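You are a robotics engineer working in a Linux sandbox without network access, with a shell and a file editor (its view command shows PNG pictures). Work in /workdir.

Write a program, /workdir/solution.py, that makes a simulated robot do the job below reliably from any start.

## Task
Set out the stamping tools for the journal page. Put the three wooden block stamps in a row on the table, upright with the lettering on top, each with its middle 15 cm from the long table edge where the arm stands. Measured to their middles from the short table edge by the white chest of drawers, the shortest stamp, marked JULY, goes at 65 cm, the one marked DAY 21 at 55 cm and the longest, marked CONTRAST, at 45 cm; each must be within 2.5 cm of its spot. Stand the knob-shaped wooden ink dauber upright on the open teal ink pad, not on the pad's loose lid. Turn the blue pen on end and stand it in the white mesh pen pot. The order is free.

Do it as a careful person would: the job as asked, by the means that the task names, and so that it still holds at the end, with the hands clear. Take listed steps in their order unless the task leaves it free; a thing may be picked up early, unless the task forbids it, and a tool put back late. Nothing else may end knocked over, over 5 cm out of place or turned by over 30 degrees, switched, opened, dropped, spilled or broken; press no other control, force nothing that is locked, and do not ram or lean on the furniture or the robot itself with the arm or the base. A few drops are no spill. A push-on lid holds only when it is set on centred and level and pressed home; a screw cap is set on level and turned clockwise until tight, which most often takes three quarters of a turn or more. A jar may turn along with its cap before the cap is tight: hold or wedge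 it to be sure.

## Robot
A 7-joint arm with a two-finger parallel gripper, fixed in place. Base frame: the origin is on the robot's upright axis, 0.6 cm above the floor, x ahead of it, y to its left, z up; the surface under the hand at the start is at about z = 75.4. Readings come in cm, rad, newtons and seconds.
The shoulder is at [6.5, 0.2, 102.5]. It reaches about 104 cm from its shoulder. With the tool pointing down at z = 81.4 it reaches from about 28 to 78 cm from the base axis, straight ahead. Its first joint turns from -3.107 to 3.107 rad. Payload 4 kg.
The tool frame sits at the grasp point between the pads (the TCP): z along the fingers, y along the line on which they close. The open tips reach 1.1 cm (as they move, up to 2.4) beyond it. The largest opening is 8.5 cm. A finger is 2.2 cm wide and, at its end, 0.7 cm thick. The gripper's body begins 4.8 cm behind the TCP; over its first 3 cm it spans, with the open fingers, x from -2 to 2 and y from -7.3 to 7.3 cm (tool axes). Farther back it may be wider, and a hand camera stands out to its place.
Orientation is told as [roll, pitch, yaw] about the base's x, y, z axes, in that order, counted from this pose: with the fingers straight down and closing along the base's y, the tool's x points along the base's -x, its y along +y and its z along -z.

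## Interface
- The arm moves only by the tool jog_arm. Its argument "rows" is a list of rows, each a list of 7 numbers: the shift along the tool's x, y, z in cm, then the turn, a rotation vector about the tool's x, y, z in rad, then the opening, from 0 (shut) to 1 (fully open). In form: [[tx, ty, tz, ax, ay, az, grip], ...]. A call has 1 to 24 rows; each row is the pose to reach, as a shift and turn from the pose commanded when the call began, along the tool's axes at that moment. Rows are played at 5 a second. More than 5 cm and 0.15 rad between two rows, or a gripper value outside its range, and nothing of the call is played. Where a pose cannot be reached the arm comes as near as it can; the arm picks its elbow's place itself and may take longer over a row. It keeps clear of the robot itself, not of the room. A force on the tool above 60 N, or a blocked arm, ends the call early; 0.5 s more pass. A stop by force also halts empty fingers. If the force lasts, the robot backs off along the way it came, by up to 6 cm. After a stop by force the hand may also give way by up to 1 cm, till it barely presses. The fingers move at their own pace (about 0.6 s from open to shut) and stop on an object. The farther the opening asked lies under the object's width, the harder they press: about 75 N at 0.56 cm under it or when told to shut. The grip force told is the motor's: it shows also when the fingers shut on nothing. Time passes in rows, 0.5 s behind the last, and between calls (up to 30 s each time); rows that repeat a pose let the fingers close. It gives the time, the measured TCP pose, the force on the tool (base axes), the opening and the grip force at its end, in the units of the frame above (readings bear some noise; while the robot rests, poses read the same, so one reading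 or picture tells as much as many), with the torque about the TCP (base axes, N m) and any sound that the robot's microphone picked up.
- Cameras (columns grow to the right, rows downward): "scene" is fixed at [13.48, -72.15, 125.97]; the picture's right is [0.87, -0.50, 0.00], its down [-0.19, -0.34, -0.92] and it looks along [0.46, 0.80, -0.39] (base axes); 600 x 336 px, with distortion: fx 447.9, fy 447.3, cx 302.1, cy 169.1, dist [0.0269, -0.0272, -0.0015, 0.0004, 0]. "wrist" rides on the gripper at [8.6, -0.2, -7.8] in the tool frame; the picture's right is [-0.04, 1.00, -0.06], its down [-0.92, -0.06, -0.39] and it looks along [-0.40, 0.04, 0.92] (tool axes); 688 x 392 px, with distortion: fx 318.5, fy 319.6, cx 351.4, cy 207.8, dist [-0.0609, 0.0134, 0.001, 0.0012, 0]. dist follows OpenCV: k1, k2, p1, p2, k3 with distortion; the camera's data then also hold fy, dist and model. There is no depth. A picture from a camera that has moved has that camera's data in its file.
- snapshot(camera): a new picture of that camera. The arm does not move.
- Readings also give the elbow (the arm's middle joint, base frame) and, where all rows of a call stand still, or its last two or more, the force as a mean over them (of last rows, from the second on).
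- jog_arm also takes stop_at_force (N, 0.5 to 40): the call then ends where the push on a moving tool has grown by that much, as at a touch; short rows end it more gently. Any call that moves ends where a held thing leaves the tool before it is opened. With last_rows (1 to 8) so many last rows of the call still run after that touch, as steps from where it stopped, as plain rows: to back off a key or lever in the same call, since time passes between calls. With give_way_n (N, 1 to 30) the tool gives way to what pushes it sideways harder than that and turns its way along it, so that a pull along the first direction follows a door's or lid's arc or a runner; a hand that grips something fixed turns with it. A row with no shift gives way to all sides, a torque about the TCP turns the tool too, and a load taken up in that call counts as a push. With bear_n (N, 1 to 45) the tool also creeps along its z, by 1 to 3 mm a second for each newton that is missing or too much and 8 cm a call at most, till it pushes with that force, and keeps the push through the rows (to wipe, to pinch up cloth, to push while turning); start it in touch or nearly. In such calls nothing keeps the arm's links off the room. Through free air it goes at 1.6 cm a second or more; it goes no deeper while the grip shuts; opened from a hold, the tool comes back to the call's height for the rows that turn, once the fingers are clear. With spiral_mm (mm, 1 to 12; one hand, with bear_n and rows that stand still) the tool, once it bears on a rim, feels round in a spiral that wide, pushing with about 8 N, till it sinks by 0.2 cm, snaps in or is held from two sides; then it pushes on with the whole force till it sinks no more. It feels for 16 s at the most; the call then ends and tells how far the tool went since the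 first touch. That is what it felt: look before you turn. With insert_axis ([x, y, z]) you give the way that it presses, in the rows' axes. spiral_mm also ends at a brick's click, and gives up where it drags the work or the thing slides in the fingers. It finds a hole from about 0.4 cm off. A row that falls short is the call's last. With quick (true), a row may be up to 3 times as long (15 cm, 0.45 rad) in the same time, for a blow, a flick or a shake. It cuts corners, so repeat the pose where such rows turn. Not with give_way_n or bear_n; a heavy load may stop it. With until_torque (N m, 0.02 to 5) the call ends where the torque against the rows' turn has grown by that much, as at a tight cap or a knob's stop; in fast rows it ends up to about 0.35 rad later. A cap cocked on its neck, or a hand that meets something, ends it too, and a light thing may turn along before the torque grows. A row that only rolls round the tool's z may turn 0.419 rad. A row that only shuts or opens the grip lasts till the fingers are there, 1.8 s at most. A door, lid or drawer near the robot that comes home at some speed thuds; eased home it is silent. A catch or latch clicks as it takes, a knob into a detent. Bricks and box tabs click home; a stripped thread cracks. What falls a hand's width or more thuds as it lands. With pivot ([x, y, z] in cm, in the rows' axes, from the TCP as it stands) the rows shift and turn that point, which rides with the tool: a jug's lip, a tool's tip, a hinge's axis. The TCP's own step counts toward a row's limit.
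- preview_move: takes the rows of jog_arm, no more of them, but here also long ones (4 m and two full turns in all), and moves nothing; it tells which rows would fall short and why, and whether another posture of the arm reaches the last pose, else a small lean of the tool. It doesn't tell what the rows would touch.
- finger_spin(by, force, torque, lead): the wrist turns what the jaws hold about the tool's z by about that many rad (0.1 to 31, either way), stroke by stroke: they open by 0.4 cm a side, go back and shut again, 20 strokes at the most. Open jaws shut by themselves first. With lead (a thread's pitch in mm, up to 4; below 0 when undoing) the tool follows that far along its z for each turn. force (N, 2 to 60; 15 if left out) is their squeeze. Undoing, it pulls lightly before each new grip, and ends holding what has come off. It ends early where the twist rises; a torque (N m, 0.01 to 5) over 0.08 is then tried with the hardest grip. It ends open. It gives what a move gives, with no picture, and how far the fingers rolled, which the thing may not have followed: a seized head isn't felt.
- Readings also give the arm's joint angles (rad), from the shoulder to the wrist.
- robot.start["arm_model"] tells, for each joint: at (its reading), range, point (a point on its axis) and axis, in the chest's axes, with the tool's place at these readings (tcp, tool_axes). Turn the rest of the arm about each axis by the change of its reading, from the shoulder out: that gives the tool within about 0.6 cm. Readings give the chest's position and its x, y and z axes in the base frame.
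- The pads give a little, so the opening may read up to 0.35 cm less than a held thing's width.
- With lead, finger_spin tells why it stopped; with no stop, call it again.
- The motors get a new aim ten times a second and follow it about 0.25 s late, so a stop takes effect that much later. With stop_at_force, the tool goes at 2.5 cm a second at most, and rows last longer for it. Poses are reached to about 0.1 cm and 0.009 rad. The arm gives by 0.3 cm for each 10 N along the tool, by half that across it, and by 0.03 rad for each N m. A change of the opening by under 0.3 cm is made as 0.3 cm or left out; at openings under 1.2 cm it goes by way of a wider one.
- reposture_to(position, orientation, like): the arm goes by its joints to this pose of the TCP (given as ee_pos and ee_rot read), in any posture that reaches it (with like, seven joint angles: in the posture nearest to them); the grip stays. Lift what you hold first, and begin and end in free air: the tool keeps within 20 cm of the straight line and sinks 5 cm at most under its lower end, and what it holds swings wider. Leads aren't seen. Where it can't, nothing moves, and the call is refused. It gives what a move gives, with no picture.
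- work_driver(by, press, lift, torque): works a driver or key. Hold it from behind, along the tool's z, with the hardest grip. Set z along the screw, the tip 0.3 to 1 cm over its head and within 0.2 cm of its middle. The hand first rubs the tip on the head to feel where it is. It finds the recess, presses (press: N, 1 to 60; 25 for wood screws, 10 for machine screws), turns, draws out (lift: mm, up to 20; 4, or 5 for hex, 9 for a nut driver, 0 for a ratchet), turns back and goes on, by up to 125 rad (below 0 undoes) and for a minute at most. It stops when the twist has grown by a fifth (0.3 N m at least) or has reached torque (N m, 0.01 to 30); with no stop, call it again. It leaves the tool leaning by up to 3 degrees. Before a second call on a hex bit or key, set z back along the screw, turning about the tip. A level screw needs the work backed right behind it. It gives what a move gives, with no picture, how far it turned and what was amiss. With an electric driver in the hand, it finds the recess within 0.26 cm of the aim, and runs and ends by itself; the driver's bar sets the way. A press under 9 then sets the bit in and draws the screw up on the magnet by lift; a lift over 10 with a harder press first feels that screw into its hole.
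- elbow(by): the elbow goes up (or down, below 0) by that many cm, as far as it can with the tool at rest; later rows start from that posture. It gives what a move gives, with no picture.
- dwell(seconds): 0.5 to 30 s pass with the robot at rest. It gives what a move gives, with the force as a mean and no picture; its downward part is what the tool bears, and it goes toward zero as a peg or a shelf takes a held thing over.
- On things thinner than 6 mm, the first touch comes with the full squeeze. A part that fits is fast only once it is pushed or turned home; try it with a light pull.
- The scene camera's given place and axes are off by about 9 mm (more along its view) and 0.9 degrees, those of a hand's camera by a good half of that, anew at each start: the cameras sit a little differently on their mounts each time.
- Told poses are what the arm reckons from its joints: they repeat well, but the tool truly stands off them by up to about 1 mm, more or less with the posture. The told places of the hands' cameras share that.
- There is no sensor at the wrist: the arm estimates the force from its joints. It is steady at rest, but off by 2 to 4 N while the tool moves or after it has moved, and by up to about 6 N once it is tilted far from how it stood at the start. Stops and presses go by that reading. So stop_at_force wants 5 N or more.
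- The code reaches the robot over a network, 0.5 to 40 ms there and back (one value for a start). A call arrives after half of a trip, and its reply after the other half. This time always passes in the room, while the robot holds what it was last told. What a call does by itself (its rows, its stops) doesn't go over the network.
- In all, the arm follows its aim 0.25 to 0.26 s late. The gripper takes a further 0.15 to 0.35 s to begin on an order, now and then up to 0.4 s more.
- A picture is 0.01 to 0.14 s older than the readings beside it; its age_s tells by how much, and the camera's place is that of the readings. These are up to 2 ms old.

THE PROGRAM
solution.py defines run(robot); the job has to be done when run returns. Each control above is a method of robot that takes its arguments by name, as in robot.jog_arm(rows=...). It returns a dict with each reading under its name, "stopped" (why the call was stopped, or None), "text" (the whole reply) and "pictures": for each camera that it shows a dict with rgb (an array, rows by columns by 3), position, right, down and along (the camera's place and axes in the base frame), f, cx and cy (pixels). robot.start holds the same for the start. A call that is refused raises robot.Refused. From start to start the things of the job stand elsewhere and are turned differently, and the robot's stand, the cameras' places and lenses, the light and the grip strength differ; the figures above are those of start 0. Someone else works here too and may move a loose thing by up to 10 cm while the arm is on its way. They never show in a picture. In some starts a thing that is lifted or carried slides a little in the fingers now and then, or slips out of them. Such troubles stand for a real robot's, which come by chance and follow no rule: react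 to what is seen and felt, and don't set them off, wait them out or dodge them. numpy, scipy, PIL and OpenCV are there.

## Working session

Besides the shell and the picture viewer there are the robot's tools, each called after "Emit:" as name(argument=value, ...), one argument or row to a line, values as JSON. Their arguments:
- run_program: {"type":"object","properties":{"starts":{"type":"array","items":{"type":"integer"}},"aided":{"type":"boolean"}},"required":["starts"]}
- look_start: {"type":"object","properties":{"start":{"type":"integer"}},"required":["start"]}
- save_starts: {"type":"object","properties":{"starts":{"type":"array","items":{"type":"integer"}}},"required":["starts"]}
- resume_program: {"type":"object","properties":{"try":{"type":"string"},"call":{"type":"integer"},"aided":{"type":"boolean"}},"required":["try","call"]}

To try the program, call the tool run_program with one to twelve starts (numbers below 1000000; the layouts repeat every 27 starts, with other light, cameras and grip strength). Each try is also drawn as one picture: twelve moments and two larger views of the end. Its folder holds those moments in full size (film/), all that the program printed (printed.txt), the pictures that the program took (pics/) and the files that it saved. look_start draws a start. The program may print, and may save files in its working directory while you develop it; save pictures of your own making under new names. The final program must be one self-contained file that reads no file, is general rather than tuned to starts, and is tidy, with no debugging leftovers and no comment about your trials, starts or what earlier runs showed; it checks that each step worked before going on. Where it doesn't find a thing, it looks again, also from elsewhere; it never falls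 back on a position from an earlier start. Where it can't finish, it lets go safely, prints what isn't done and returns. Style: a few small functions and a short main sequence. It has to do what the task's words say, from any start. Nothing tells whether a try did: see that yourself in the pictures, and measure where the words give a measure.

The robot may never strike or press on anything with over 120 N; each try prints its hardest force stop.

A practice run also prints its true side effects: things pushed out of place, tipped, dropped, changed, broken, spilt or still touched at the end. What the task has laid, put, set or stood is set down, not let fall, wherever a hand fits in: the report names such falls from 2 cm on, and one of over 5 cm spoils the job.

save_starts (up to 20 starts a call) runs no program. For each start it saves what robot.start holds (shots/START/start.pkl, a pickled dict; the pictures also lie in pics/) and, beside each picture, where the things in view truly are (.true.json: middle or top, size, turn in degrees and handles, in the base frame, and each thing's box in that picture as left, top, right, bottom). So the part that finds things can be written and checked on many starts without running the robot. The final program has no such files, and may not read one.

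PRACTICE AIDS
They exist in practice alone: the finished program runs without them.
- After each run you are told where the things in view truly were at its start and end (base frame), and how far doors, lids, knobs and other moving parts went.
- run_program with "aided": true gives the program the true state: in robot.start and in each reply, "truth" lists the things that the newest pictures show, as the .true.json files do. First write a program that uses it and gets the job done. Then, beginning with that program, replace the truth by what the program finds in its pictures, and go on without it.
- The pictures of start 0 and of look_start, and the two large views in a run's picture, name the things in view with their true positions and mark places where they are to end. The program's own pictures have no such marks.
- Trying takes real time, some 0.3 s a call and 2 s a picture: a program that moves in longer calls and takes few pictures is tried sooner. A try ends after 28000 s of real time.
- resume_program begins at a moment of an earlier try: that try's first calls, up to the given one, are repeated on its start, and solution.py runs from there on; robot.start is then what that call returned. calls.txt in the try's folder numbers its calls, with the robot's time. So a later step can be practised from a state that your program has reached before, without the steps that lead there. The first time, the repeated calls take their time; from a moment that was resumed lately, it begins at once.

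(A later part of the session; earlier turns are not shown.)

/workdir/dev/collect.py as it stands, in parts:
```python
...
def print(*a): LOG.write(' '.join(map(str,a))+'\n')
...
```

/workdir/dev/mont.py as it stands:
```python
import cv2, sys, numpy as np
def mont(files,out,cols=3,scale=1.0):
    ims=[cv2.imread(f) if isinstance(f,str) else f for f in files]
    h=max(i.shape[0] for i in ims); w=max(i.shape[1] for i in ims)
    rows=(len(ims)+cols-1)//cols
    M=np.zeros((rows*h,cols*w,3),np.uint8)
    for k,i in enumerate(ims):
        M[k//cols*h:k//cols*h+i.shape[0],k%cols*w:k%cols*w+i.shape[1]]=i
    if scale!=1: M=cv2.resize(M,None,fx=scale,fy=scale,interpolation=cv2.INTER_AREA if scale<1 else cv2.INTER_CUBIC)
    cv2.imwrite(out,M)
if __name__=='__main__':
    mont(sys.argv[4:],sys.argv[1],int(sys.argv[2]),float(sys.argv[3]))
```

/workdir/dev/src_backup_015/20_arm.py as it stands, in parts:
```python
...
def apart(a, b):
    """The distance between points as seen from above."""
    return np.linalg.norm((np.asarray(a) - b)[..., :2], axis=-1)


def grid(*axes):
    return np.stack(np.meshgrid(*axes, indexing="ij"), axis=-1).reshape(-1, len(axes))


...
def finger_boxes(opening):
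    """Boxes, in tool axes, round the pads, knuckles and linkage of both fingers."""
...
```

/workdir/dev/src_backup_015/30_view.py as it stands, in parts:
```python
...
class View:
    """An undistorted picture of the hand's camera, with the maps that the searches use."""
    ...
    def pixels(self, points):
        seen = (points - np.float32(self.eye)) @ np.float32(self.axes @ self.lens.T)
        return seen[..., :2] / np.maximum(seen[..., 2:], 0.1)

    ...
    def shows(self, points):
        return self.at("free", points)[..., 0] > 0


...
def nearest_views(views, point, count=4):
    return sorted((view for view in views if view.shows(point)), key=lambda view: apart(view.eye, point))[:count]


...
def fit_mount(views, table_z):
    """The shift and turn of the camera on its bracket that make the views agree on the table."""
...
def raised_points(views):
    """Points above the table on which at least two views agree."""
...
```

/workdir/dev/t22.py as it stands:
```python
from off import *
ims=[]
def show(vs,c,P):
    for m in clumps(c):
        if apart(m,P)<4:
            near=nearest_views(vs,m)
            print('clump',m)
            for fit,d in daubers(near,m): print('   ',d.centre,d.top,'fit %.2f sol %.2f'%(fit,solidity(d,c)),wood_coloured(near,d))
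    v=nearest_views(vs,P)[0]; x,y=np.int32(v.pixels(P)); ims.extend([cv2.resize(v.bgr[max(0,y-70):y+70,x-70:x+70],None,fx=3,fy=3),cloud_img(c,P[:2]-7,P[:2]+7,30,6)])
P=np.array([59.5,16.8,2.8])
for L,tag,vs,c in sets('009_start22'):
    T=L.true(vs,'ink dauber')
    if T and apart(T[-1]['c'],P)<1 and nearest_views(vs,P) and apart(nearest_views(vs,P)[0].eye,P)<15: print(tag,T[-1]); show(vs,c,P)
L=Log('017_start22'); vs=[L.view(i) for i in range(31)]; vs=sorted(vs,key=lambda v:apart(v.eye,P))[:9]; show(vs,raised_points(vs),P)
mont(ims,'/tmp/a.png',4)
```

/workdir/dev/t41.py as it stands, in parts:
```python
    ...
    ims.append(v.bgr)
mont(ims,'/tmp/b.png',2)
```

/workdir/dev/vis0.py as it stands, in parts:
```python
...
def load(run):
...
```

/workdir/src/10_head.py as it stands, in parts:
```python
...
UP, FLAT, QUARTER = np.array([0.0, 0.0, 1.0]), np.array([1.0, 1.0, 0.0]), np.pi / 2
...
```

Emit:
run_program(
  starts=[50,51,52,53,54,55,56,57,58,59],
)

```text
start 50: the program ran to its end; ended at 731 s after 440 calls; force stops 0; side effects: none; picture: runs/021_start50/film.png
truly, at the start (base frame, cm): rubber stamp middle [66.5, -34.4, 76.6], turned -46.0 degrees; craft table front strip top [36.0, 26.9, 75.4], turned -96.0 degrees; rubber stamp middle [70.3, -11.7, 76.6], turned -91.0 degrees; rubber stamp middle [69.8, -21.2, 76.6], turned -103.0 degrees; ink dauber middle [50.6, 1.6, 78.9], turned 130.0 degrees; teal ink pad middle [83.1, -3.6, 76.4], turned 170.0 degrees; fineliner pen middle [55.9, -12.1, 75.8], turned 87.0 degrees; pen pot middle [30.5, -53.3, 80.2], turned 105.0 degrees; fineliner pen middle [55.8, -8.4, 75.8], turned 82.0 degrees
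truly, at the end (base frame, cm): rubber stamp middle [36.3, 6.6, 76.6], turned -96.0 degrees; craft table front strip top [36.0, 26.9, 75.4], turned -96.0 degrees; rubber stamp middle [35.3, -3.1, 76.6], turned -95.0 degrees; rubber stamp middle [34.3, -13.1, 76.6], turned -95.0 degrees; ink dauber middle [83.1, -3.6, 80.4], turned 127.0 degrees; teal ink pad middle [83.1, -3.6, 76.4], turned 170.0 degrees; fineliner pen middle [30.4, -53.1, 82.0], turned -10.0 degrees; pen pot middle [30.5, -53.3, 80.2], turned 105.0 degrees; chipboard tag middle [53.0, -19.9, 75.4], turned -107.0 degrees; chipboard tag middle [56.8, -30.3, 75.4], turned -112.0 degrees; sheet music scrap middle [52.5, -44.1, 75.4], its own corners [[47.0, -38.7, 75.4], [45.9, -48.2, 75.4], [58.0, -49.3, 75.4], [58.9, -39.9, 75.4]], 100% lying open; pen cap middle [30.5, -53.2, 87.4], turned -10.0 degrees; fineliner pen middle [55.8, -8.4, 75.8], turned 82.0 degrees; pen cap middle [61.1, -9.1, 75.8], turned 82.0 degrees; blotted tag middle [51.5, -54.6, 75.4], turned -104.0 degrees
truly, parts that move: white paint lid turns from 0 (shut) to 150 (open) degrees: -0 at the start, -0 to -0 on the way, -0 at the end; orange paint lid turns from 0 (shut) to 150 (open) degrees: -0 at the start, -0 to -0 on the way, -0 at the end; blue paint lid turns from 0 (shut) to 150 (open) degrees: 125 at the start, 125 to 125 on the way, 125 at the end; mint paint lid turns from 0 (shut) to 150 (open) degrees: -0 at the start, -0 to -0 on the way, -0 at the end; journal cover turns from 180 (shut) to 0 (open) degrees: 0.1 at the start, 0.1 to 0.1 on the way, 0.1 at the end; teal paint lid turns from 0 (shut) to 150 (open) degrees: -0 at the start, -0 to -0 on the way, -0 at the end; yellow paint lid turns from 0 (shut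) to 150 (open) degrees: -0 at the start, -0 to -0 on the way, -0 at the end; heat tool switch turns from -12 (shut) to 12 (open) degrees: -12 at the start, -12 to -12 on the way, -12 at the end
All is set out.

start 51: the program ran to its end; ended at 800 s after 493 calls; force stops 0; side effects: none; picture: runs/021_start51/film.png
truly, at the start (base frame, cm): rubber stamp middle [67.8, -23.1, 78.1], turned -42.0 degrees; rubber stamp middle [70.2, -0.1, 78.1], turned -87.0 degrees; rubber stamp middle [70.3, -9.7, 78.1], turned -99.0 degrees; ink dauber middle [67.6, 8.8, 80.4], turned 60.0 degrees; teal ink pad middle [82.5, 8.7, 77.8], turned 173.0 degrees; fineliner pen middle [55.9, -1.5, 77.3], turned 91.0 degrees; pen pot middle [38.7, -35.1, 81.7], turned -173.0 degrees; chipboard tag middle [51.8, -10.2, 76.9], turned -42.0 degrees; chipboard tag middle [56.0, -21.5, 76.9], turned -81.0 degrees; fineliner pen middle [55.5, 2.2, 77.3], turned 86.0 degrees
truly, at the end (base frame, cm): rubber stamp middle [35.2, 16.1, 78.1], turned 88.0 degrees; rubber stamp middle [34.8, 6.0, 78.1], turned -92.0 degrees; rubber stamp middle [34.5, -4.0, 78.1], turned -92.0 degrees; ink dauber middle [82.4, 8.7, 81.9], turned 58.0 degrees; teal ink pad middle [82.5, 8.7, 77.8], turned 173.0 degrees; fineliner pen middle [38.6, -34.7, 83.5], turned -8.0 degrees; pen pot middle [38.7, -35.1, 81.7], turned -173.0 degrees; pen cap middle [38.7, -34.7, 88.8], turned -8.0 degrees; sheet music scrap middle [54.4, -33.6, 76.8], its own corners [[48.6, -28.6, 76.8], [48.1, -38.1, 76.8], [60.2, -38.4, 76.8], [60.5, -29.0, 76.8]], 100% lying open; chipboard tag middle [56.0, -21.5, 76.9], turned -81.0 degrees; chipboard tag middle [51.8, -10.2, 76.9], turned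 -42.0 degrees; blotted tag middle [55.8, -42.4, 76.9], turned -94.0 degrees; fineliner pen middle [55.5, 2.2, 77.3], turned 86.0 degrees; pen cap middle [60.8, 1.9, 77.3], turned 86.0 degrees; heat tool switch middle [83.3, -35.2, 81.8], turned to -12.0 degrees (shut -12.0, open 12.0)
truly, parts that move: heat tool switch turns from -12 (shut) to 12 (open) degrees: -12 at the start, -12 to -12 on the way, -12 at the end; white paint lid turns from 0 (shut) to 150 (open) degrees: -0 at the start, -0 to -0 on the way, -0 at the end; orange paint lid turns from 0 (shut) to 150 (open) degrees: -0 at the start, -0 to -0 on the way, -0 at the end; blue paint lid turns from 0 (shut) to 150 (open) degrees: 125 at the start, 125 to 125 on the way, 125 at the end; mint paint lid turns from 0 (shut) to 150 (open) degrees: -0 at the start, -0 to -0 on the way, -0 at the end; teal paint lid turns from 0 (shut) to 150 (open) degrees: -0 at the start, -0 to -0 on the way, -0 at the end; yellow paint lid turns from 0 (shut) to 150 (open) degrees: -0 at the start, -0 to -0 on the way, -0 at the end; journal cover turns from 180 (shut) to 0 (open) degrees: 0.1 at the start, 0.1 to 0.1 on the way, 0.1 at the end
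JULY: it was lost on the way; looking again
CONTRAST: it was lost on the way; looking again
All is set out.

start 52: the program ran to its end; ended at 807 s after 481 calls; force stops 0; side effects: none; picture: runs/021_start52/film.png
truly, at the start (base frame, cm): rubber stamp middle [72.3, -22.4, 78.2], turned -37.0 degrees; craft table front strip top [32.5, 33.4, 77.0], turned -87.0 degrees; rubber stamp middle [72.5, 0.7, 78.2], turned -82.0 degrees; rubber stamp middle [73.5, -8.8, 78.2], turned -94.0 degrees; ink dauber middle [65.9, 16.0, 80.6], turned 120.0 degrees; teal ink pad middle [83.9, 10.7, 78.0], turned 179.0 degrees; fineliner pen middle [58.4, -2.0, 77.4], turned 96.0 degrees; pen pot middle [34.8, -28.8, 81.9], turned 83.0 degrees; white paint lid middle [53.2, 33.7, 79.0], turned to -0.0 degrees (shut 0.0, open 150.0); orange paint lid middle [52.9, 36.7, 79.0], turned to -0.0 degrees (shut 0.0, open 150.0); blue paint lid middle [54.9, 39.8, 79.8], turned to 125.0 degrees (shut 0.0, open 150.0); mint paint lid middle [52.5, 42.6, 79.0], turned to -0.0 degrees (shut 0.0, open 150.0); bright paint strip middle [52.7, 41.2, 78.1], turned -87.0 degrees; teal paint lid middle [52.2, 45.6, 79.0], turned to -0.0 degrees (shut 0.0, open 150.0); yellow paint lid middle [52.0, 48.6, 79.0], turned to -0.0 degrees (shut 0.0, open 150.0); doodle page middle [67.4, 32.3, 79.3], its own corners [[56.1, 38.6, 79.3], [57.1, 24.3, 79.3], [78.9, 25.7, 79.3], [77.6, 40.7, 79.3]], 100% lying open
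truly, at the end (base frame, cm): rubber stamp middle [36.1, 13.6, 78.2], turned 93.0 degrees; rubber stamp middle [36.7, 3.5, 78.2], turned -88.0 degrees; rubber stamp middle [37.4, -6.5, 78.2], turned -88.0 degrees; ink dauber middle [83.9, 10.7, 82.0], turned 113.0 degrees; teal ink pad middle [84.0, 10.7, 78.0], turned 179.0 degrees; fineliner pen middle [34.7, -28.6, 83.7], turned -23.0 degrees; pen pot middle [34.8, -28.8, 81.9], turned 83.0 degrees; pen cap middle [34.8, -28.6, 89.0], turned -23.0 degrees; chipboard tag middle [56.5, -23.6, 77.1], turned -117.0 degrees; sheet music scrap middle [60.0, -34.1, 77.0], its own corners [[53.7, -29.7, 77.0], [54.2, -39.2, 77.0], [66.2, -38.4, 77.0], [65.7, -29.0, 77.0]], 100% lying open; chipboard tag middle [60.4, -13.6, 77.1], turned -57.0 degrees; blotted tag middle [67.7, -43.9, 77.1], turned -79.0 degrees; fineliner pen middle [57.7, 1.6, 77.4], turned 91.0 degrees; pen cap middle [63.0, 1.8, 77.4], turned 91.0 degrees
truly, parts that move: white paint lid turns from 0 (shut) to 150 (open) degrees: -0 at the start, -0 to -0 on the way, -0 at the end; orange paint lid turns from 0 (shut) to 150 (open) degrees: -0 at the start, -0 to -0 on the way, -0 at the end; blue paint lid turns from 0 (shut) to 150 (open) degrees: 125 at the start, 125 to 125 on the way, 125 at the end; mint paint lid turns from 0 (shut) to 150 (open) degrees: -0 at the start, -0 to -0 on the way, -0 at the end; teal paint lid turns from 0 (shut) to 150 (open) degrees: -0 at the start, -0 to -0 on the way, -0 at the end; yellow paint lid turns from 0 (shut) to 150 (open) degrees: -0 at the start, -0 to -0 on the way, -0 at the end; heat tool switch turns from -12 (shut) to 12 (open) degrees: -12 at the start, -12 to -12 on the way, -12 at the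 end; lilac paint lid turns from 0 (shut) to 150 (open) degrees: -0 at the start, -0 to -0 on the way, -0 at the end
pen: it was lost on the way; looking again
All is set out.

start 53: the program ran to its end; ended at 725 s after 438 calls; force stops 0; side effects: none; picture: runs/021_start53/film.png
truly, at the start (base frame, cm): rubber stamp middle [69.9, -27.6, 77.2], turned -41.0 degrees; craft table front strip top [34.8, 31.3, 75.9], turned -91.0 degrees; rubber stamp middle [71.9, -4.6, 77.2], turned -86.0 degrees; rubber stamp middle [72.2, -14.1, 77.2], turned -98.0 degrees; ink dauber middle [51.5, 11.0, 79.5], turned 42.0 degrees; teal ink pad middle [84.1, 4.4, 77.0], turned 174.0 degrees; fineliner pen middle [57.7, -6.2, 76.4], turned 92.0 degrees; pen pot middle [43.8, -30.1, 80.8], turned 33.0 degrees; fineliner pen middle [57.2, -2.5, 76.4], turned 87.0 degrees; chipboard tag middle [55.2, -16.6, 76.0], turned -83.0 degrees; pen cap middle [62.6, -2.7, 76.4], turned 87.0 degrees; pen cap middle [63.0, -5.9, 76.4], turned 92.0 degrees; chipboard tag middle [59.5, -24.4, 76.0], turned -109.0 degrees
truly, at the end (base frame, cm): rubber stamp middle [36.6, 11.3, 77.2], turned 89.0 degrees; craft table front strip top [34.8, 31.3, 75.9], turned -91.0 degrees; rubber stamp middle [36.4, 1.1, 77.2], turned -90.0 degrees; rubber stamp middle [36.2, -8.9, 77.2], turned -90.0 degrees; ink dauber middle [84.0, 4.3, 81.0], turned 10.0 degrees; teal ink pad middle [84.2, 4.3, 77.0], turned 174.0 degrees; fineliner pen middle [43.8, -29.8, 82.6], turned 0.0 degrees; pen pot middle [43.8, -30.1, 80.8], turned 33.0 degrees; pen cap middle [43.9, -29.8, 88.0], turned 0.0 degrees; chipboard tag middle [59.5, -24.4, 76.0], turned -109.0 degrees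; chipboard tag middle [55.2, -16.6, 76.0], turned -83.0 degrees; sheet music scrap middle [56.6, -38.3, 76.0], its own corners [[50.7, -33.4, 76.0], [50.4, -42.9, 76.0], [62.5, -43.1, 76.0], [62.7, -33.7, 76.0]], 100% lying open; blotted tag middle [58.4, -48.8, 76.0], turned -95.0 degrees; fineliner pen middle [57.2, -2.5, 76.4], turned 87.0 degrees; pen cap middle [62.6, -2.7, 76.4], turned 87.0 degrees
truly, parts that move: white paint lid turns from 0 (shut) to 150 (open) degrees: -0 at the start, -0 to -0 on the way, -0 at the end; orange paint lid turns from 0 (shut) to 150 (open) degrees: -0 at the start, -0 to -0 on the way, -0 at the end; blue paint lid turns from 0 (shut) to 150 (open) degrees: 125 at the start, 125 to 125 on the way, 125 at the end; journal cover turns from 180 (shut) to 0 (open) degrees: 0.1 at the start, 0.1 to 0.1 on the way, 0.1 at the end; mint paint lid turns from 0 (shut) to 150 (open) degrees: -0 at the start, -0 to -0 on the way, -0 at the end; teal paint lid turns from 0 (shut) to 150 (open) degrees: -0 at the start, -0 to -0 on the way, -0 at the end; yellow paint lid turns from 0 (shut) to 150 (open) degrees: -0 at the start, -0 to -0 on the way, -0 at the end; heat tool switch turns from -12 (shut) to 12 (open) degrees: -12 at the start, -12 to -12 on the way, -12 at the end
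All is set out.

start 54: the program ran to its end; ended at 755 s after 438 calls; force stops 0; side effects: none; picture: runs/021_start54/film.png
truly, at the start (base frame, cm): rubber stamp middle [76.5, -16.5, 76.6], turned -36.0 degrees; craft table front strip top [36.4, 39.1, 75.4], turned -86.0 degrees; rubber stamp middle [76.5, 6.6, 76.6], turned -81.0 degrees; rubber stamp middle [77.6, -2.9, 76.6], turned -93.0 degrees; ink dauber middle [59.2, 14.1, 79.0], turned 38.0 degrees; teal ink pad middle [87.9, 16.6, 76.4], turned 179.0 degrees; fineliner pen middle [62.5, 3.8, 75.9], turned 97.0 degrees; pen pot middle [48.2, -22.2, 80.3], turned -25.0 degrees; chipboard tag middle [60.6, -6.3, 75.5], turned -116.0 degrees; chipboard tag middle [61.8, -15.9, 75.5], turned -80.0 degrees; fineliner pen middle [61.7, 7.4, 75.9], turned 92.0 degrees
truly, at the end (base frame, cm): rubber stamp middle [40.1, 19.0, 76.6], turned 94.0 degrees; craft table front strip top [36.4, 39.1, 75.4], turned -86.0 degrees; rubber stamp middle [40.8, 9.1, 76.6], turned -87.0 degrees; rubber stamp middle [41.4, -0.9, 76.6], turned -87.0 degrees; ink dauber middle [87.8, 16.6, 80.4], turned 35.0 degrees; teal ink pad middle [87.9, 16.5, 76.4], turned 179.0 degrees; fineliner pen middle [48.1, -21.9, 82.1], turned 11.0 degrees; pen pot middle [48.2, -22.2, 80.3], turned -25.0 degrees; pen cap middle [48.1, -21.9, 87.4], turned 11.0 degrees; chipboard tag middle [61.8, -15.9, 75.5], turned -80.0 degrees; sheet music scrap middle [64.2, -28.3, 75.4], its own corners [[57.9, -23.9, 75.4], [58.4, -33.4, 75.4], [70.5, -32.5, 75.4], [69.9, -23.2, 75.4]], 100% lying open; chipboard tag middle [60.6, -6.3, 75.5], turned -116.0 degrees; blotted tag middle [66.9, -38.6, 75.5],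 turned -90.0 degrees; fineliner pen middle [61.7, 7.4, 75.9], turned 92.0 degrees; pen cap middle [67.1, 7.6, 75.9], turned 92.0 degrees
truly, parts that move: white paint lid turns from 0 (shut) to 150 (open) degrees: -0 at the start, -0 to -0 on the way, -0 at the end; orange paint lid turns from 0 (shut) to 150 (open) degrees: -0 at the start, -0 to -0 on the way, -0 at the end; blue paint lid turns from 0 (shut) to 150 (open) degrees: 125 at the start, 125 to 125 on the way, 125 at the end; mint paint lid turns from 0 (shut) to 150 (open) degrees: -0 at the start, -0 to -0 on the way, -0 at the end; teal paint lid turns from 0 (shut) to 150 (open) degrees: -0 at the start, -0 to -0 on the way, -0 at the end; yellow paint lid turns from 0 (shut) to 150 (open) degrees: -0 at the start, -0 to -0 on the way, -0 at the end; lilac paint lid turns from 0 (shut) to 150 (open) degrees: -0 at the start, -0 to -0 on the way, -0 at the end; coral paint lid turns from 0 (shut) to 150 (open) degrees: -0 at the start, -0 to -0 on the way, -0 at the end
All is set out.

start 55: the program ran to its end; ended at 1396 s after 943 calls; force stops 0; side effects: none; picture: runs/021_start55/film.png
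truly, at the start (base frame, cm): rubber stamp middle [69.9, -1.5, 76.5], turned -34.0 degrees; craft table front strip top [27.8, 52.6, 75.3], turned -84.0 degrees; rubber stamp middle [69.1, 21.5, 76.5], turned -79.0 degrees; rubber stamp middle [70.5, 12.1, 76.5], turned -91.0 degrees; ink dauber middle [58.2, 39.6, 78.9], turned 107.0 degrees; teal ink pad middle [80.1, 32.0, 76.3], turned -179.0 degrees; fineliner pen middle [55.1, 18.3, 75.7], turned 99.0 degrees; pen pot middle [35.8, -10.7, 80.2], turned -106.0 degrees
truly, at the end (base frame, cm): rubber stamp middle [31.9, 33.0, 76.5], turned 95.0 degrees; craft table front strip top [27.8, 52.6, 75.3], turned -84.0 degrees; rubber stamp middle [33.0, 22.9, 76.5], turned -85.0 degrees; rubber stamp middle [33.9, 13.1, 76.5], turned 96.0 degrees; ink dauber middle [58.2, 39.6, 78.9], turned 107.0 degrees; teal ink pad middle [80.1, 32.0, 76.3], turned -179.0 degrees; fineliner pen middle [35.7, -10.6, 81.9], turned 2.0 degrees; pen pot middle [35.8, -10.7, 80.2], turned -106.0 degrees; pen cap middle [35.7, -10.6, 87.3], turned 2.0 degrees; sheet music scrap middle [58.1, -13.7, 75.3], its own corners [[51.6, -9.6, 75.3], [52.5, -19.1, 75.3], [64.5, -17.8, 75.3], [63.6, -8.4, 75.3]], 100% lying open; blotted tag middle [65.2, -22.9, 75.3], turned -78.0 degrees; chipboard tag middle [60.7, 2.5, 75.3], turned -54.0 degrees; chipboard tag middle [50.8, 10.4, 75.3], turned -63.0 degrees; heat tool switch middle [87.0, -11.4, 80.3], turned to -12.0 degrees (shut -12.0, open 12.0); heat tool middle [85.8, -11.2, 77.6], turned 171.0 degrees
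truly, parts that move: white paint lid turns from 0 (shut) to 150 (open) degrees: -0 at the start, -0 to -0 on the way, -0 at the end; orange paint lid turns from 0 (shut) to 150 (open) degrees: -0 at the start, -0 to -0 on the way, -0 at the end; heat tool switch turns from -12 (shut) to 12 (open) degrees: -12 at the start, -12 to -12 on the way, -12 at the end; pale blue paint lid turns from 0 (shut) to 150 (open) degrees: -0 at the start, -0 to -0 on the way, -0 at the end; coral paint lid turns from 0 (shut) to 150 (open) degrees: -0 at the start, -0 to -0 on the way, -0 at the end; lilac paint lid turns from 0 (shut) to 150 (open) degrees: -0 at the start, -0 to -0 on the way, -0 at the end; blue paint lid turns from 0 (shut) to 150 (open) degrees: 125 at the start, 125 to 125 on the way, 125 at the end; top craft chest drawer slides from 0 (shut) to 365 (open) mm: 0 at the start, 0 to 0 on the way, 0 at the end
JULY: it seems to have moved; looking again
CONTRAST: it was lost on the way; looking again
Not done: dauber, as the dauber is not to be found

start 56: the program ran to its end; ended at 897 s after 528 calls; force stops 0; side effects: none; picture: runs/021_start56/film.png
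truly, at the start (base frame, cm): rubber stamp middle [67.9, -40.1, 76.3], turned -47.0 degrees; rubber stamp middle [72.0, -17.4, 76.3], turned -92.0 degrees; rubber stamp middle [71.4, -26.9, 76.3], turned -104.0 degrees; ink dauber middle [71.4, -0.9, 78.6], turned 126.0 degrees; teal ink pad middle [85.0, -9.6, 76.1], turned 169.0 degrees; fineliner pen middle [57.7, -17.7, 75.5], turned 86.0 degrees; pen pot middle [28.9, -55.0, 79.9], turned 120.0 degrees; chipboard tag middle [51.7, -35.5, 75.1], turned -148.0 degrees; sheet music scrap middle [53.7, -49.5, 75.1], its own corners [[48.3, -44.1, 75.1], [47.1, -53.5, 75.1], [59.1, -54.8, 75.1], [60.2, -45.5, 75.1]], 100% lying open
truly, at the end (base frame, cm): rubber stamp middle [38.4, 1.5, 76.3], turned -97.0 degrees; craft table front strip top [38.3, 21.7, 75.0], turned -97.0 degrees; rubber stamp middle [37.3, -8.4, 76.3], turned -97.0 degrees; rubber stamp middle [36.2, -18.4, 76.3], turned -96.0 degrees; ink dauber middle [84.9, -9.7, 80.1], turned 120.0 degrees; teal ink pad middle [85.0, -9.7, 76.1], turned 169.0 degrees; fineliner pen middle [30.2, -53.2, 82.3], turned 102.0 degrees; pen pot middle [28.9, -55.0, 79.9], turned 120.0 degrees; chipboard tag middle [51.7, -35.5, 75.1], turned -148.0 degrees; chipboard tag middle [60.9, -27.6, 75.1], turned -73.0 degrees; fineliner pen middle [57.6, -14.0, 75.5], turned 81.0 degrees; pen cap middle [62.9, -14.7, 75.5], turned 81.0 degrees; sheet music scrap middle [53.7, -49.5, 75.1], its own corners [[48.3, -44.1, 75.1], [47.1, -53.5, 75.1], [59.1, -54.8, 75.1], [60.2, -45.5, 75.1]], 100% lying open; pen cap middle [29.1, -54.4, 77.2], turned 102.0 degrees; blotted tag middle [51.3, -59.2, 75.1], turned -93.0 degrees
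truly, parts that move: white paint lid turns from 0 (shut) to 150 (open) degrees: -0 at the start, -0 to -0 on the way, -0 at the end; orange paint lid turns from 0 (shut) to 150 (open) degrees: -0 at the start, -0 to -0 on the way, -0 at the end; mint paint lid turns from 0 (shut) to 150 (open) degrees: -0 at the start, -0 to -0 on the way, -0 at the end; teal paint lid turns from 0 (shut) to 150 (open) degrees: -0 at the start, -0 to -0 on the way, -0 at the end; yellow paint lid turns from 0 (shut) to 150 (open) degrees: -0 at the start, -0 to -0 on the way, -0 at the end; blue paint lid turns from 0 (shut) to 150 (open) degrees: 125 at the start, 125 to 125 on the way, 125 at the end; heat tool switch turns from -12 (shut) to 12 (open) degrees: -12 at the start, -12 to -12 on the way, -12 at the end; pale blue paint lid turns from 0 (shut) to 150 (open) degrees: -0 at the start, -0 to -0 on the way, -0 at the end
pen: it was lost on the way; looking again
All is set out.

start 57: the program ran to its end; ended at 741 s after 438 calls; force stops 0; side effects: none; picture: runs/021_start57/film.png
truly, at the start (base frame, cm): rubber stamp middle [71.1, -23.4, 77.6], turned -39.0 degrees; craft table front strip top [33.9, 34.1, 76.3], turned -89.0 degrees; rubber stamp middle [72.3, -0.4, 77.6], turned -84.0 degrees; rubber stamp middle [73.0, -9.9, 77.6], turned -96.0 degrees; ink dauber middle [69.6, 8.7, 79.9], turned 120.0 degrees; teal ink pad middle [84.2, 9.0, 77.3], turned 176.0 degrees; fineliner pen middle [58.1, -2.5, 76.8], turned 94.0 degrees; pen pot middle [44.8, -39.9, 81.2], turned 48.0 degrees; chipboard tag middle [55.4, -19.4, 76.4], turned -81.0 degrees; chipboard tag middle [55.1, -12.4, 76.4], turned -95.0 degrees; sheet music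 scrap middle [58.3, -34.6, 76.3], its own corners [[52.2, -29.9, 76.3], [52.2, -39.4, 76.3], [64.3, -39.2, 76.3], [64.2, -29.8, 76.3]], 100% lying open; fineliner pen middle [57.6, 1.2, 76.8], turned 89.0 degrees
truly, at the end (base frame, cm): rubber stamp middle [36.6, 14.0, 77.6], turned 91.0 degrees; craft table front strip top [33.9, 34.1, 76.3], turned -89.0 degrees; rubber stamp middle [36.8, 4.1, 77.6], turned -90.0 degrees; rubber stamp middle [36.8, -5.9, 77.6], turned -89.0 degrees; ink dauber middle [84.2, 9.1, 81.4], turned 118.0 degrees; teal ink pad middle [84.1, 9.0, 77.3], turned 176.0 degrees; fineliner pen middle [44.9, -39.7, 83.0], turned 1.0 degrees; pen pot middle [44.8, -39.9, 81.2], turned 48.0 degrees; pen cap middle [45.0, -39.7, 88.3], turned 1.0 degrees; chipboard tag middle [55.4, -19.4, 76.4], turned -81.0 degrees; sheet music scrap middle [58.3, -34.6, 76.3], its own corners [[52.2, -29.9, 76.3], [52.2, -39.4, 76.3], [64.3, -39.2, 76.3], [64.2, -29.8, 76.3]], 100% lying open; chipboard tag middle [55.1, -12.4, 76.4], turned -95.0 degrees; blotted tag middle [59.0, -44.6, 76.4], turned -83.0 degrees; fineliner pen middle [57.6, 1.2, 76.8], turned 89.0 degrees; pen cap middle [62.9, 1.1, 76.8], turned 89.0 degrees
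truly, parts that move: journal cover turns from 180 (shut) to 0 (open) degrees: 0.1 at the start, 0.1 to 0.1 on the way, 0.1 at the end; white paint lid turns from 0 (shut) to 150 (open) degrees: -0 at the start, -0 to -0 on the way, -0 at the end; orange paint lid turns from 0 (shut) to 150 (open) degrees: -0 at the start, -0 to -0 on the way, -0 at the end; blue paint lid turns from 0 (shut) to 150 (open) degrees: 125 at the start, 125 to 125 on the way, 125 at the end; mint paint lid turns from 0 (shut) to 150 (open) degrees: -0 at the start, -0 to -0 on the way, -0 at the end; teal paint lid turns from 0 (shut) to 150 (open) degrees: -0 at the start, -0 to -0 on the way, -0 at the end; yellow paint lid turns from 0 (shut) to 150 (open) degrees: -0 at the start, -0 to -0 on the way, -0 at the end; heat tool switch turns from -12 (shut) to 12 (open) degrees: -12 at the start, -12 to -12 on the way, -12 at the end
All is set out.

start 58: the program ran to its end; ended at 736 s after 437 calls; force stops 0; side effects: none; picture: runs/021_start58/film.png
truly, at the start (base frame, cm): rubber stamp middle [73.1, -22.1, 78.0], turned -35.0 degrees; craft table front strip top [32.0, 32.8, 76.8], turned -85.0 degrees; rubber stamp middle [72.7, 1.0, 78.0], turned -80.0 degrees; rubber stamp middle [74.0, -8.4, 78.0], turned -92.0 degrees; ink dauber middle [52.6, 17.5, 80.3], turned -179.0 degrees; teal ink pad middle [83.9, 11.2, 77.8], turned -180.0 degrees; fineliner pen middle [58.7, -2.0, 77.2], turned 98.0 degrees; pen pot middle [43.8, -44.6, 81.6], turned 118.0 degrees; chipboard tag middle [55.9, -22.5, 76.8], turned -87.0 degrees; sheet music scrap middle [61.1, -34.1, 76.8], its own corners [[54.7, -29.8, 76.8], [55.4, -39.3, 76.8], [67.4,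 -38.2, 76.8], [66.6, -28.9, 76.8]], 100% lying open; blotted tag middle [59.0, -45.3, 76.8], turned -87.0 degrees; chipboard tag middle [55.7, -11.5, 76.8], turned -79.0 degrees
truly, at the end (base frame, cm): rubber stamp middle [36.1, 13.0, 78.0], turned 95.0 degrees; craft table front strip top [32.0, 32.8, 76.8], turned -85.0 degrees; rubber stamp middle [37.0, 2.9, 78.0], turned -86.0 degrees; rubber stamp middle [37.7, -7.0, 78.0], turned -85.0 degrees; ink dauber middle [83.8, 11.2, 81.8], turned 169.0 degrees; teal ink pad middle [83.8, 11.2, 77.8], turned -180.0 degrees; fineliner pen middle [43.9, -44.6, 83.4], turned 5.0 degrees; pen pot middle [43.8, -44.6, 81.6], turned 118.0 degrees; pen cap middle [43.9, -44.6, 88.8], turned 5.0 degrees; chipboard tag middle [55.9, -22.5, 76.8], turned -87.0 degrees; sheet music scrap middle [61.1, -34.1, 76.8], its own corners [[54.7, -29.8, 76.8], [55.4, -39.3, 76.8], [67.4, -38.2, 76.8], [66.6, -28.9, 76.8]], 100% lying open; chipboard tag middle [55.7, -11.5, 76.8], turned -79.0 degrees; blotted tag middle [59.0, -45.3, 76.8], turned -87.0 degrees; fineliner pen middle [57.9, 1.6, 77.2], turned 93.0 degrees; pen cap middle [63.2, 1.9, 77.2], turned 93.0 degrees
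truly, parts that move: journal cover turns from 180 (shut) to 0 (open) degrees: 0.1 at the start, 0.1 to 0.1 on the way, 0.1 at the end; white paint lid turns from 0 (shut) to 150 (open) degrees: -0 at the start, -0 to -0 on the way, -0 at the end; orange paint lid turns from 0 (shut) to 150 (open) degrees: -0 at the start, -0 to -0 on the way, -0 at the end; blue paint lid turns from 0 (shut) to 150 (open) degrees: 125 at the start, 125 to 125 on the way, 125 at the end; mint paint lid turns from 0 (shut) to 150 (open) degrees: -0 at the start, -0 to -0 on the way, -0 at the end; teal paint lid turns from 0 (shut) to 150 (open) degrees: -0 at the start, -0 to -0 on the way, -0 at the end; yellow paint lid turns from 0 (shut) to 150 (open) degrees: -0 at the start, -0 to -0 on the way, -0 at the end; lilac paint lid turns from 0 (shut) to 150 (open) degrees: -0 at the start, -0 to -0 on the way, -0 at the end
All is set out.

start 59: the program ran to its end; ended at 822 s after 476 calls; force stops 0; side effects: none; picture: runs/021_start59/film.png
truly, at the start (base frame, cm): rubber stamp middle [66.0, -33.8, 77.7], turned -45.0 degrees; craft table front strip top [34.9, 27.3, 76.5], turned -95.0 degrees; rubber stamp middle [69.5, -11.0, 77.7], turned -90.0 degrees; rubber stamp middle [69.2, -20.5, 77.7], turned -102.0 degrees; ink dauber middle [50.1, 12.5, 80.1], turned 6.0 degrees; teal ink pad middle [82.3, -2.8, 77.5], turned 170.0 degrees; fineliner pen middle [55.2, -11.6, 76.9], turned 88.0 degrees; pen pot middle [35.7, -35.6, 81.4], turned -97.0 degrees
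truly, at the end (base frame, cm): rubber stamp middle [35.3, 7.1, 77.7], turned -95.0 degrees; craft table front strip top [34.9, 27.3, 76.5], turned -95.0 degrees; rubber stamp middle [34.5, -2.9, 77.7], turned -94.0 degrees; rubber stamp middle [33.6, -12.8, 77.7], turned -94.0 degrees; ink dauber middle [82.1, -2.9, 81.5], turned -12.0 degrees; teal ink pad middle [82.4, -2.8, 77.5], turned 170.0 degrees; fineliner pen middle [35.8, -35.7, 83.2], turned -11.0 degrees; pen pot middle [35.7, -35.6, 81.4], turned -97.0 degrees; pen cap middle [35.9, -35.8, 88.5], turned -11.0 degrees; chipboard tag middle [52.2, -26.8, 76.6], turned -98.0 degrees; chipboard tag middle [54.1, -20.6, 76.6], turned -101.0 degrees; sheet music scrap middle [52.0, -43.5, 76.5], its own corners [[46.5, -38.3, 76.5], [45.5, -47.7, 76.5], [57.6, -48.7, 76.5], [58.4, -39.4, 76.5]], 100% lying open; fineliner pen middle [55.0, -7.9, 76.9], turned 83.0 degrees; pen cap middle [60.3, -8.5, 76.9], turned 83.0 degrees; blotted tag middle [54.1, -52.7, 76.6], turned -89.0 degrees
truly, parts that move: white paint lid turns from 0 (shut) to 150 (open) degrees: -0 at the start, -0 to -0 on the way, -0 at the end; orange paint lid turns from 0 (shut) to 150 (open) degrees: -0 at the start, -0 to -0 on the way, -0 at the end; blue paint lid turns from 0 (shut) to 150 (open) degrees: 125 at the start, 125 to 125 on the way, 125 at the end; mint paint lid turns from 0 (shut) to 150 (open) degrees: -0 at the start, -0 to -0 on the way, -0 at the end; journal cover turns from 180 (shut) to 0 (open) degrees: 0.1 at the start, 0.1 to 0.1 on the way, 0.1 at the end; teal paint lid turns from 0 (shut) to 150 (open) degrees: -0 at the start, -0 to -0 on the way, -0 at the end; yellow paint lid turns from 0 (shut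) to 150 (open) degrees: -0 at the start, -0 to -0 on the way, -0 at the end; heat tool switch turns from -12 (shut) to 12 (open) degrees: -12 at the start, -12 to -12 on the way, -12 at the end
JULY: it seems to have moved; looking again
All is set out.
```

```bash
cd /workdir; ls runs/021_start55 runs/021_start55/pics | head -20; ls runs/021_start55/pics | wc -l; cat $(ls runs/021_start55/pics/*wrist.json | sed -n 3p); sed -n 1,12p runs/021_start55/calls.txt; ls runs/021_start56/film
```

```text
runs/021_start55:
calls.txt
film
film.png
pics
printed.txt
solution.py

runs/021_start55/pics:
000_scene.json
000_scene.png
000_wrist.json
000_wrist.png
008_wrist.json
008_wrist.png
012_wrist.json
012_wrist.png
015_wrist.json
015_wrist.png
019_wrist.json
574
{"position": [41.38, -25.52, 115.98], "right": [-0.5164, -0.8563, 0.0176], "down": [-0.7475, 0.4606, 0.4786], "along": [-0.4178, 0.2339, -0.8779], "f": 300.4, "cx": 343.8, "cy": 191.0, "fy": 300.6, "dist": [-0.0273, 0.0111, 0.0004, 0.0, 0], "model": "radial", "age_s": 0.044}1 1.2 s jog_arm
2 7.8 s reposture_to
3 13.3 s jog_arm
4 14.2 s jog_arm
5 15.2 s dwell
6 15.2 s snapshot
7 17.4 s jog_arm
8 18.4 s dwell
9 18.4 s snapshot
10 20.6 s jog_arm
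11 21.6 s dwell
12 21.6 s snapshot
00_0s.png
01_26s.png
02_56s.png
03_82s.png
04_136s.png
05_198s.png
06_290s.png
07_362s.png
08_463s.png
09_572s.png
10_744s.png
11_897s.png
```

View /workdir/runs/021_start56/film.png

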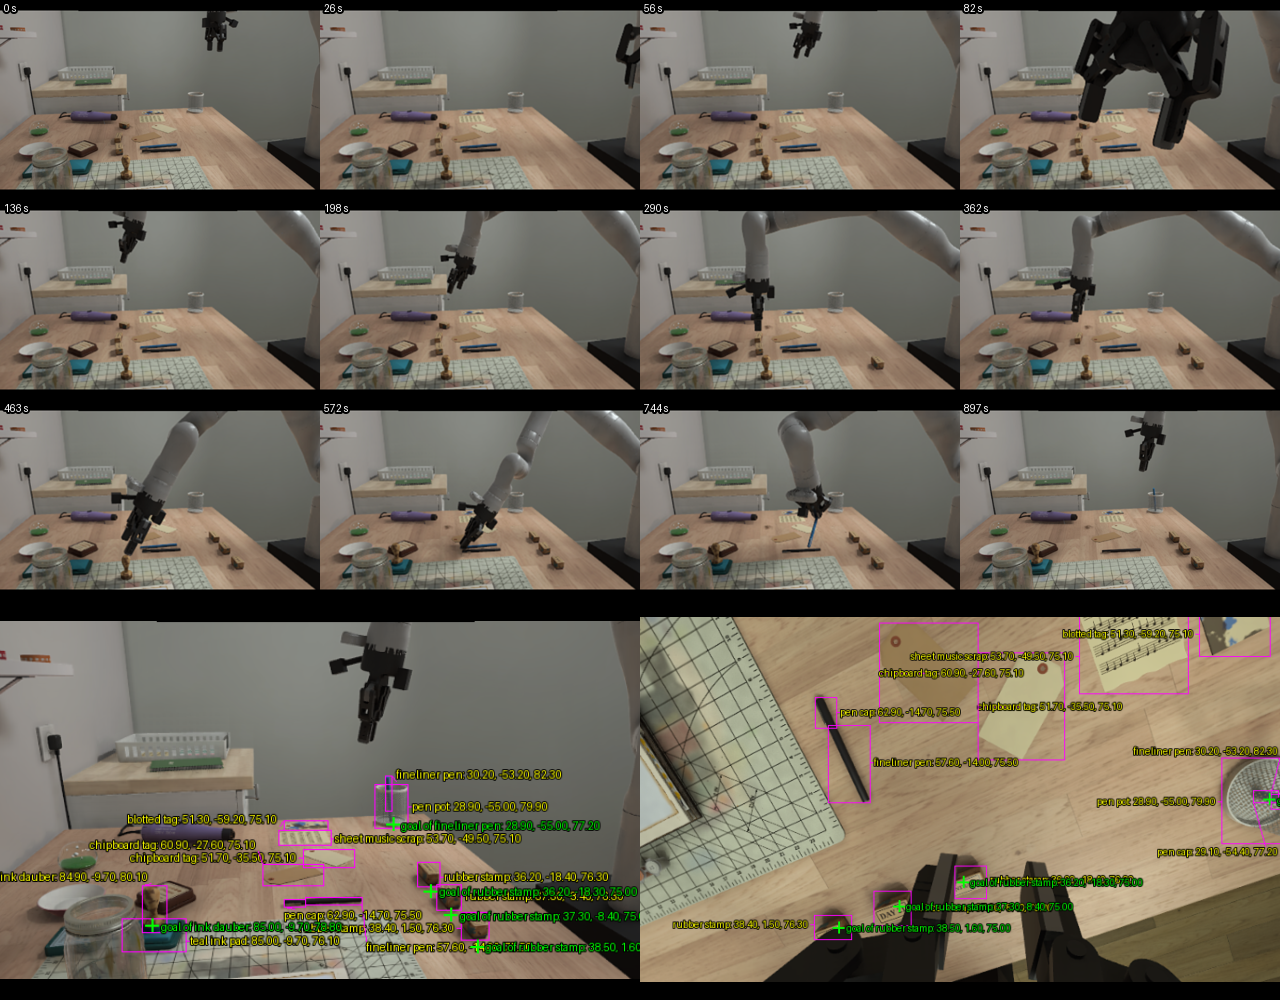

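```bash
cd /workdir/dev; export OMP_NUM_THREADS=1 OPENCV_FOR_THREADS_NUM=1; cat >> off.py <<'E'
import json
class Pics:
    """views of an unaided run, from its pics folder"""
    def __init__(s,run,z):
        s.files=sorted(glob.glob(f'/workdir/runs/{run}/pics/*_wrist.json'),key=lambda f:int(os.path.basename(f).split('_')[0]))[1:]; s.z=z; s.mount=np.zeros(6)
        f=f'/workdir/runs/{run}/mount.npy'
        if not os.path.exists(f): np.save(f,fit_mount([s.view(i) for i in range(31)],z))
        s.mount=np.load(f)
    def view(s,i,opening=8.5):
        pic=json.load(open(s.files[i])); bgr=cv2.imread(s.files[i][:-4]+'png'); pic['rgb']=bgr[...,::-1]
        A=np.array([pic[k] for k in ('right','down','along')]).T; B=np.array([[0,1,0],[-.92,0,-.39],[-.39,0,.92]]).T
        R=A@B.T; tcp=np.array(pic['position'])-R@[8.6,0,-7.8]-s.z*UP
        v=View(pic,s.z,s.mount,[grid(*b)@R.T+tcp for b in finger_boxes(opening)]); v.bgr=cv2.undistort(bgr,v.lens,np.array(pic['dist'],float)); return v
E
cat > t55.py <<'E'
from off import *
exec(''.join(open('t22.py').readlines()[1:9]))
L=Pics('021_start55',75.3); P=np.array([58.2,39.6,5]); print(L.mount)
ov=[L.view(i) for i in range(31)]; vs=sorted(ov,key=lambda v:apart(v.eye,P))[:10]
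print([(ov.index(v),v.eye,v.shows(P)) for v in vs[:6]]); show(vs,raised_points(vs),P)
for v in nearest_views(vs,P)[1:3]: x,y=np.int32(v.pixels(P)); ims.append(cv2.resize(v.bgr[max(0,y-70):y+70,max(0,x-70):x+70],None,fx=3,fy=3))
mont(ims,'/tmp/a.png',4)
L=Pics('021_start56',75.0); n=len(L.files); print(n)
mont([L.files[i][:-4]+'png' for i in (89,96,101,108,113,n-40,n-36,n-31,n-26)],'/tmp/b.png',3,0.7)
E
python t55.py
```

```text
[ 0.2   0.34 -0.1   0.    0.    0.01]
[(22, array([55.01, 36.99, 40.82]), np.True_), (21, array([66.96, 28.96, 40.81]), np.True_), (5, array([43.04, 34.26, 40.88]), np.True_), (23, array([75.13, 42.13, 40.85]), np.True_), (6, array([50.16, 21.87, 40.87]), np.False_), (24, array([76.59, 29.09, 40.81]), np.True_)]
clump [58.01 38.8   6.19]
    [58.22 39.57  3.69] [0. 0. 1.] fit 0.45 sol 0.54 True
    [58.22 39.57  3.68] [0. 0. 1.] fit 0.45 sol 0.54 True
clump [59.36 39.63  1.71]
    [57.04 43.09  0.35] [ 0.99 -0.1  -0.09] fit 0.31 sol 0.15 False
    [57.18 42.71  1.23] [ 0.92 -0.19 -0.34] fit 0.27 sol 0.44 False
    [57.08 42.87  0.51] [ 0.97 -0.21  0.15] fit 0.28 sol 0.02 False
    [57.04 43.04  1.35] [ 0.92 -0.14  0.37] fit 0.23 sol 0.08 False
151
```

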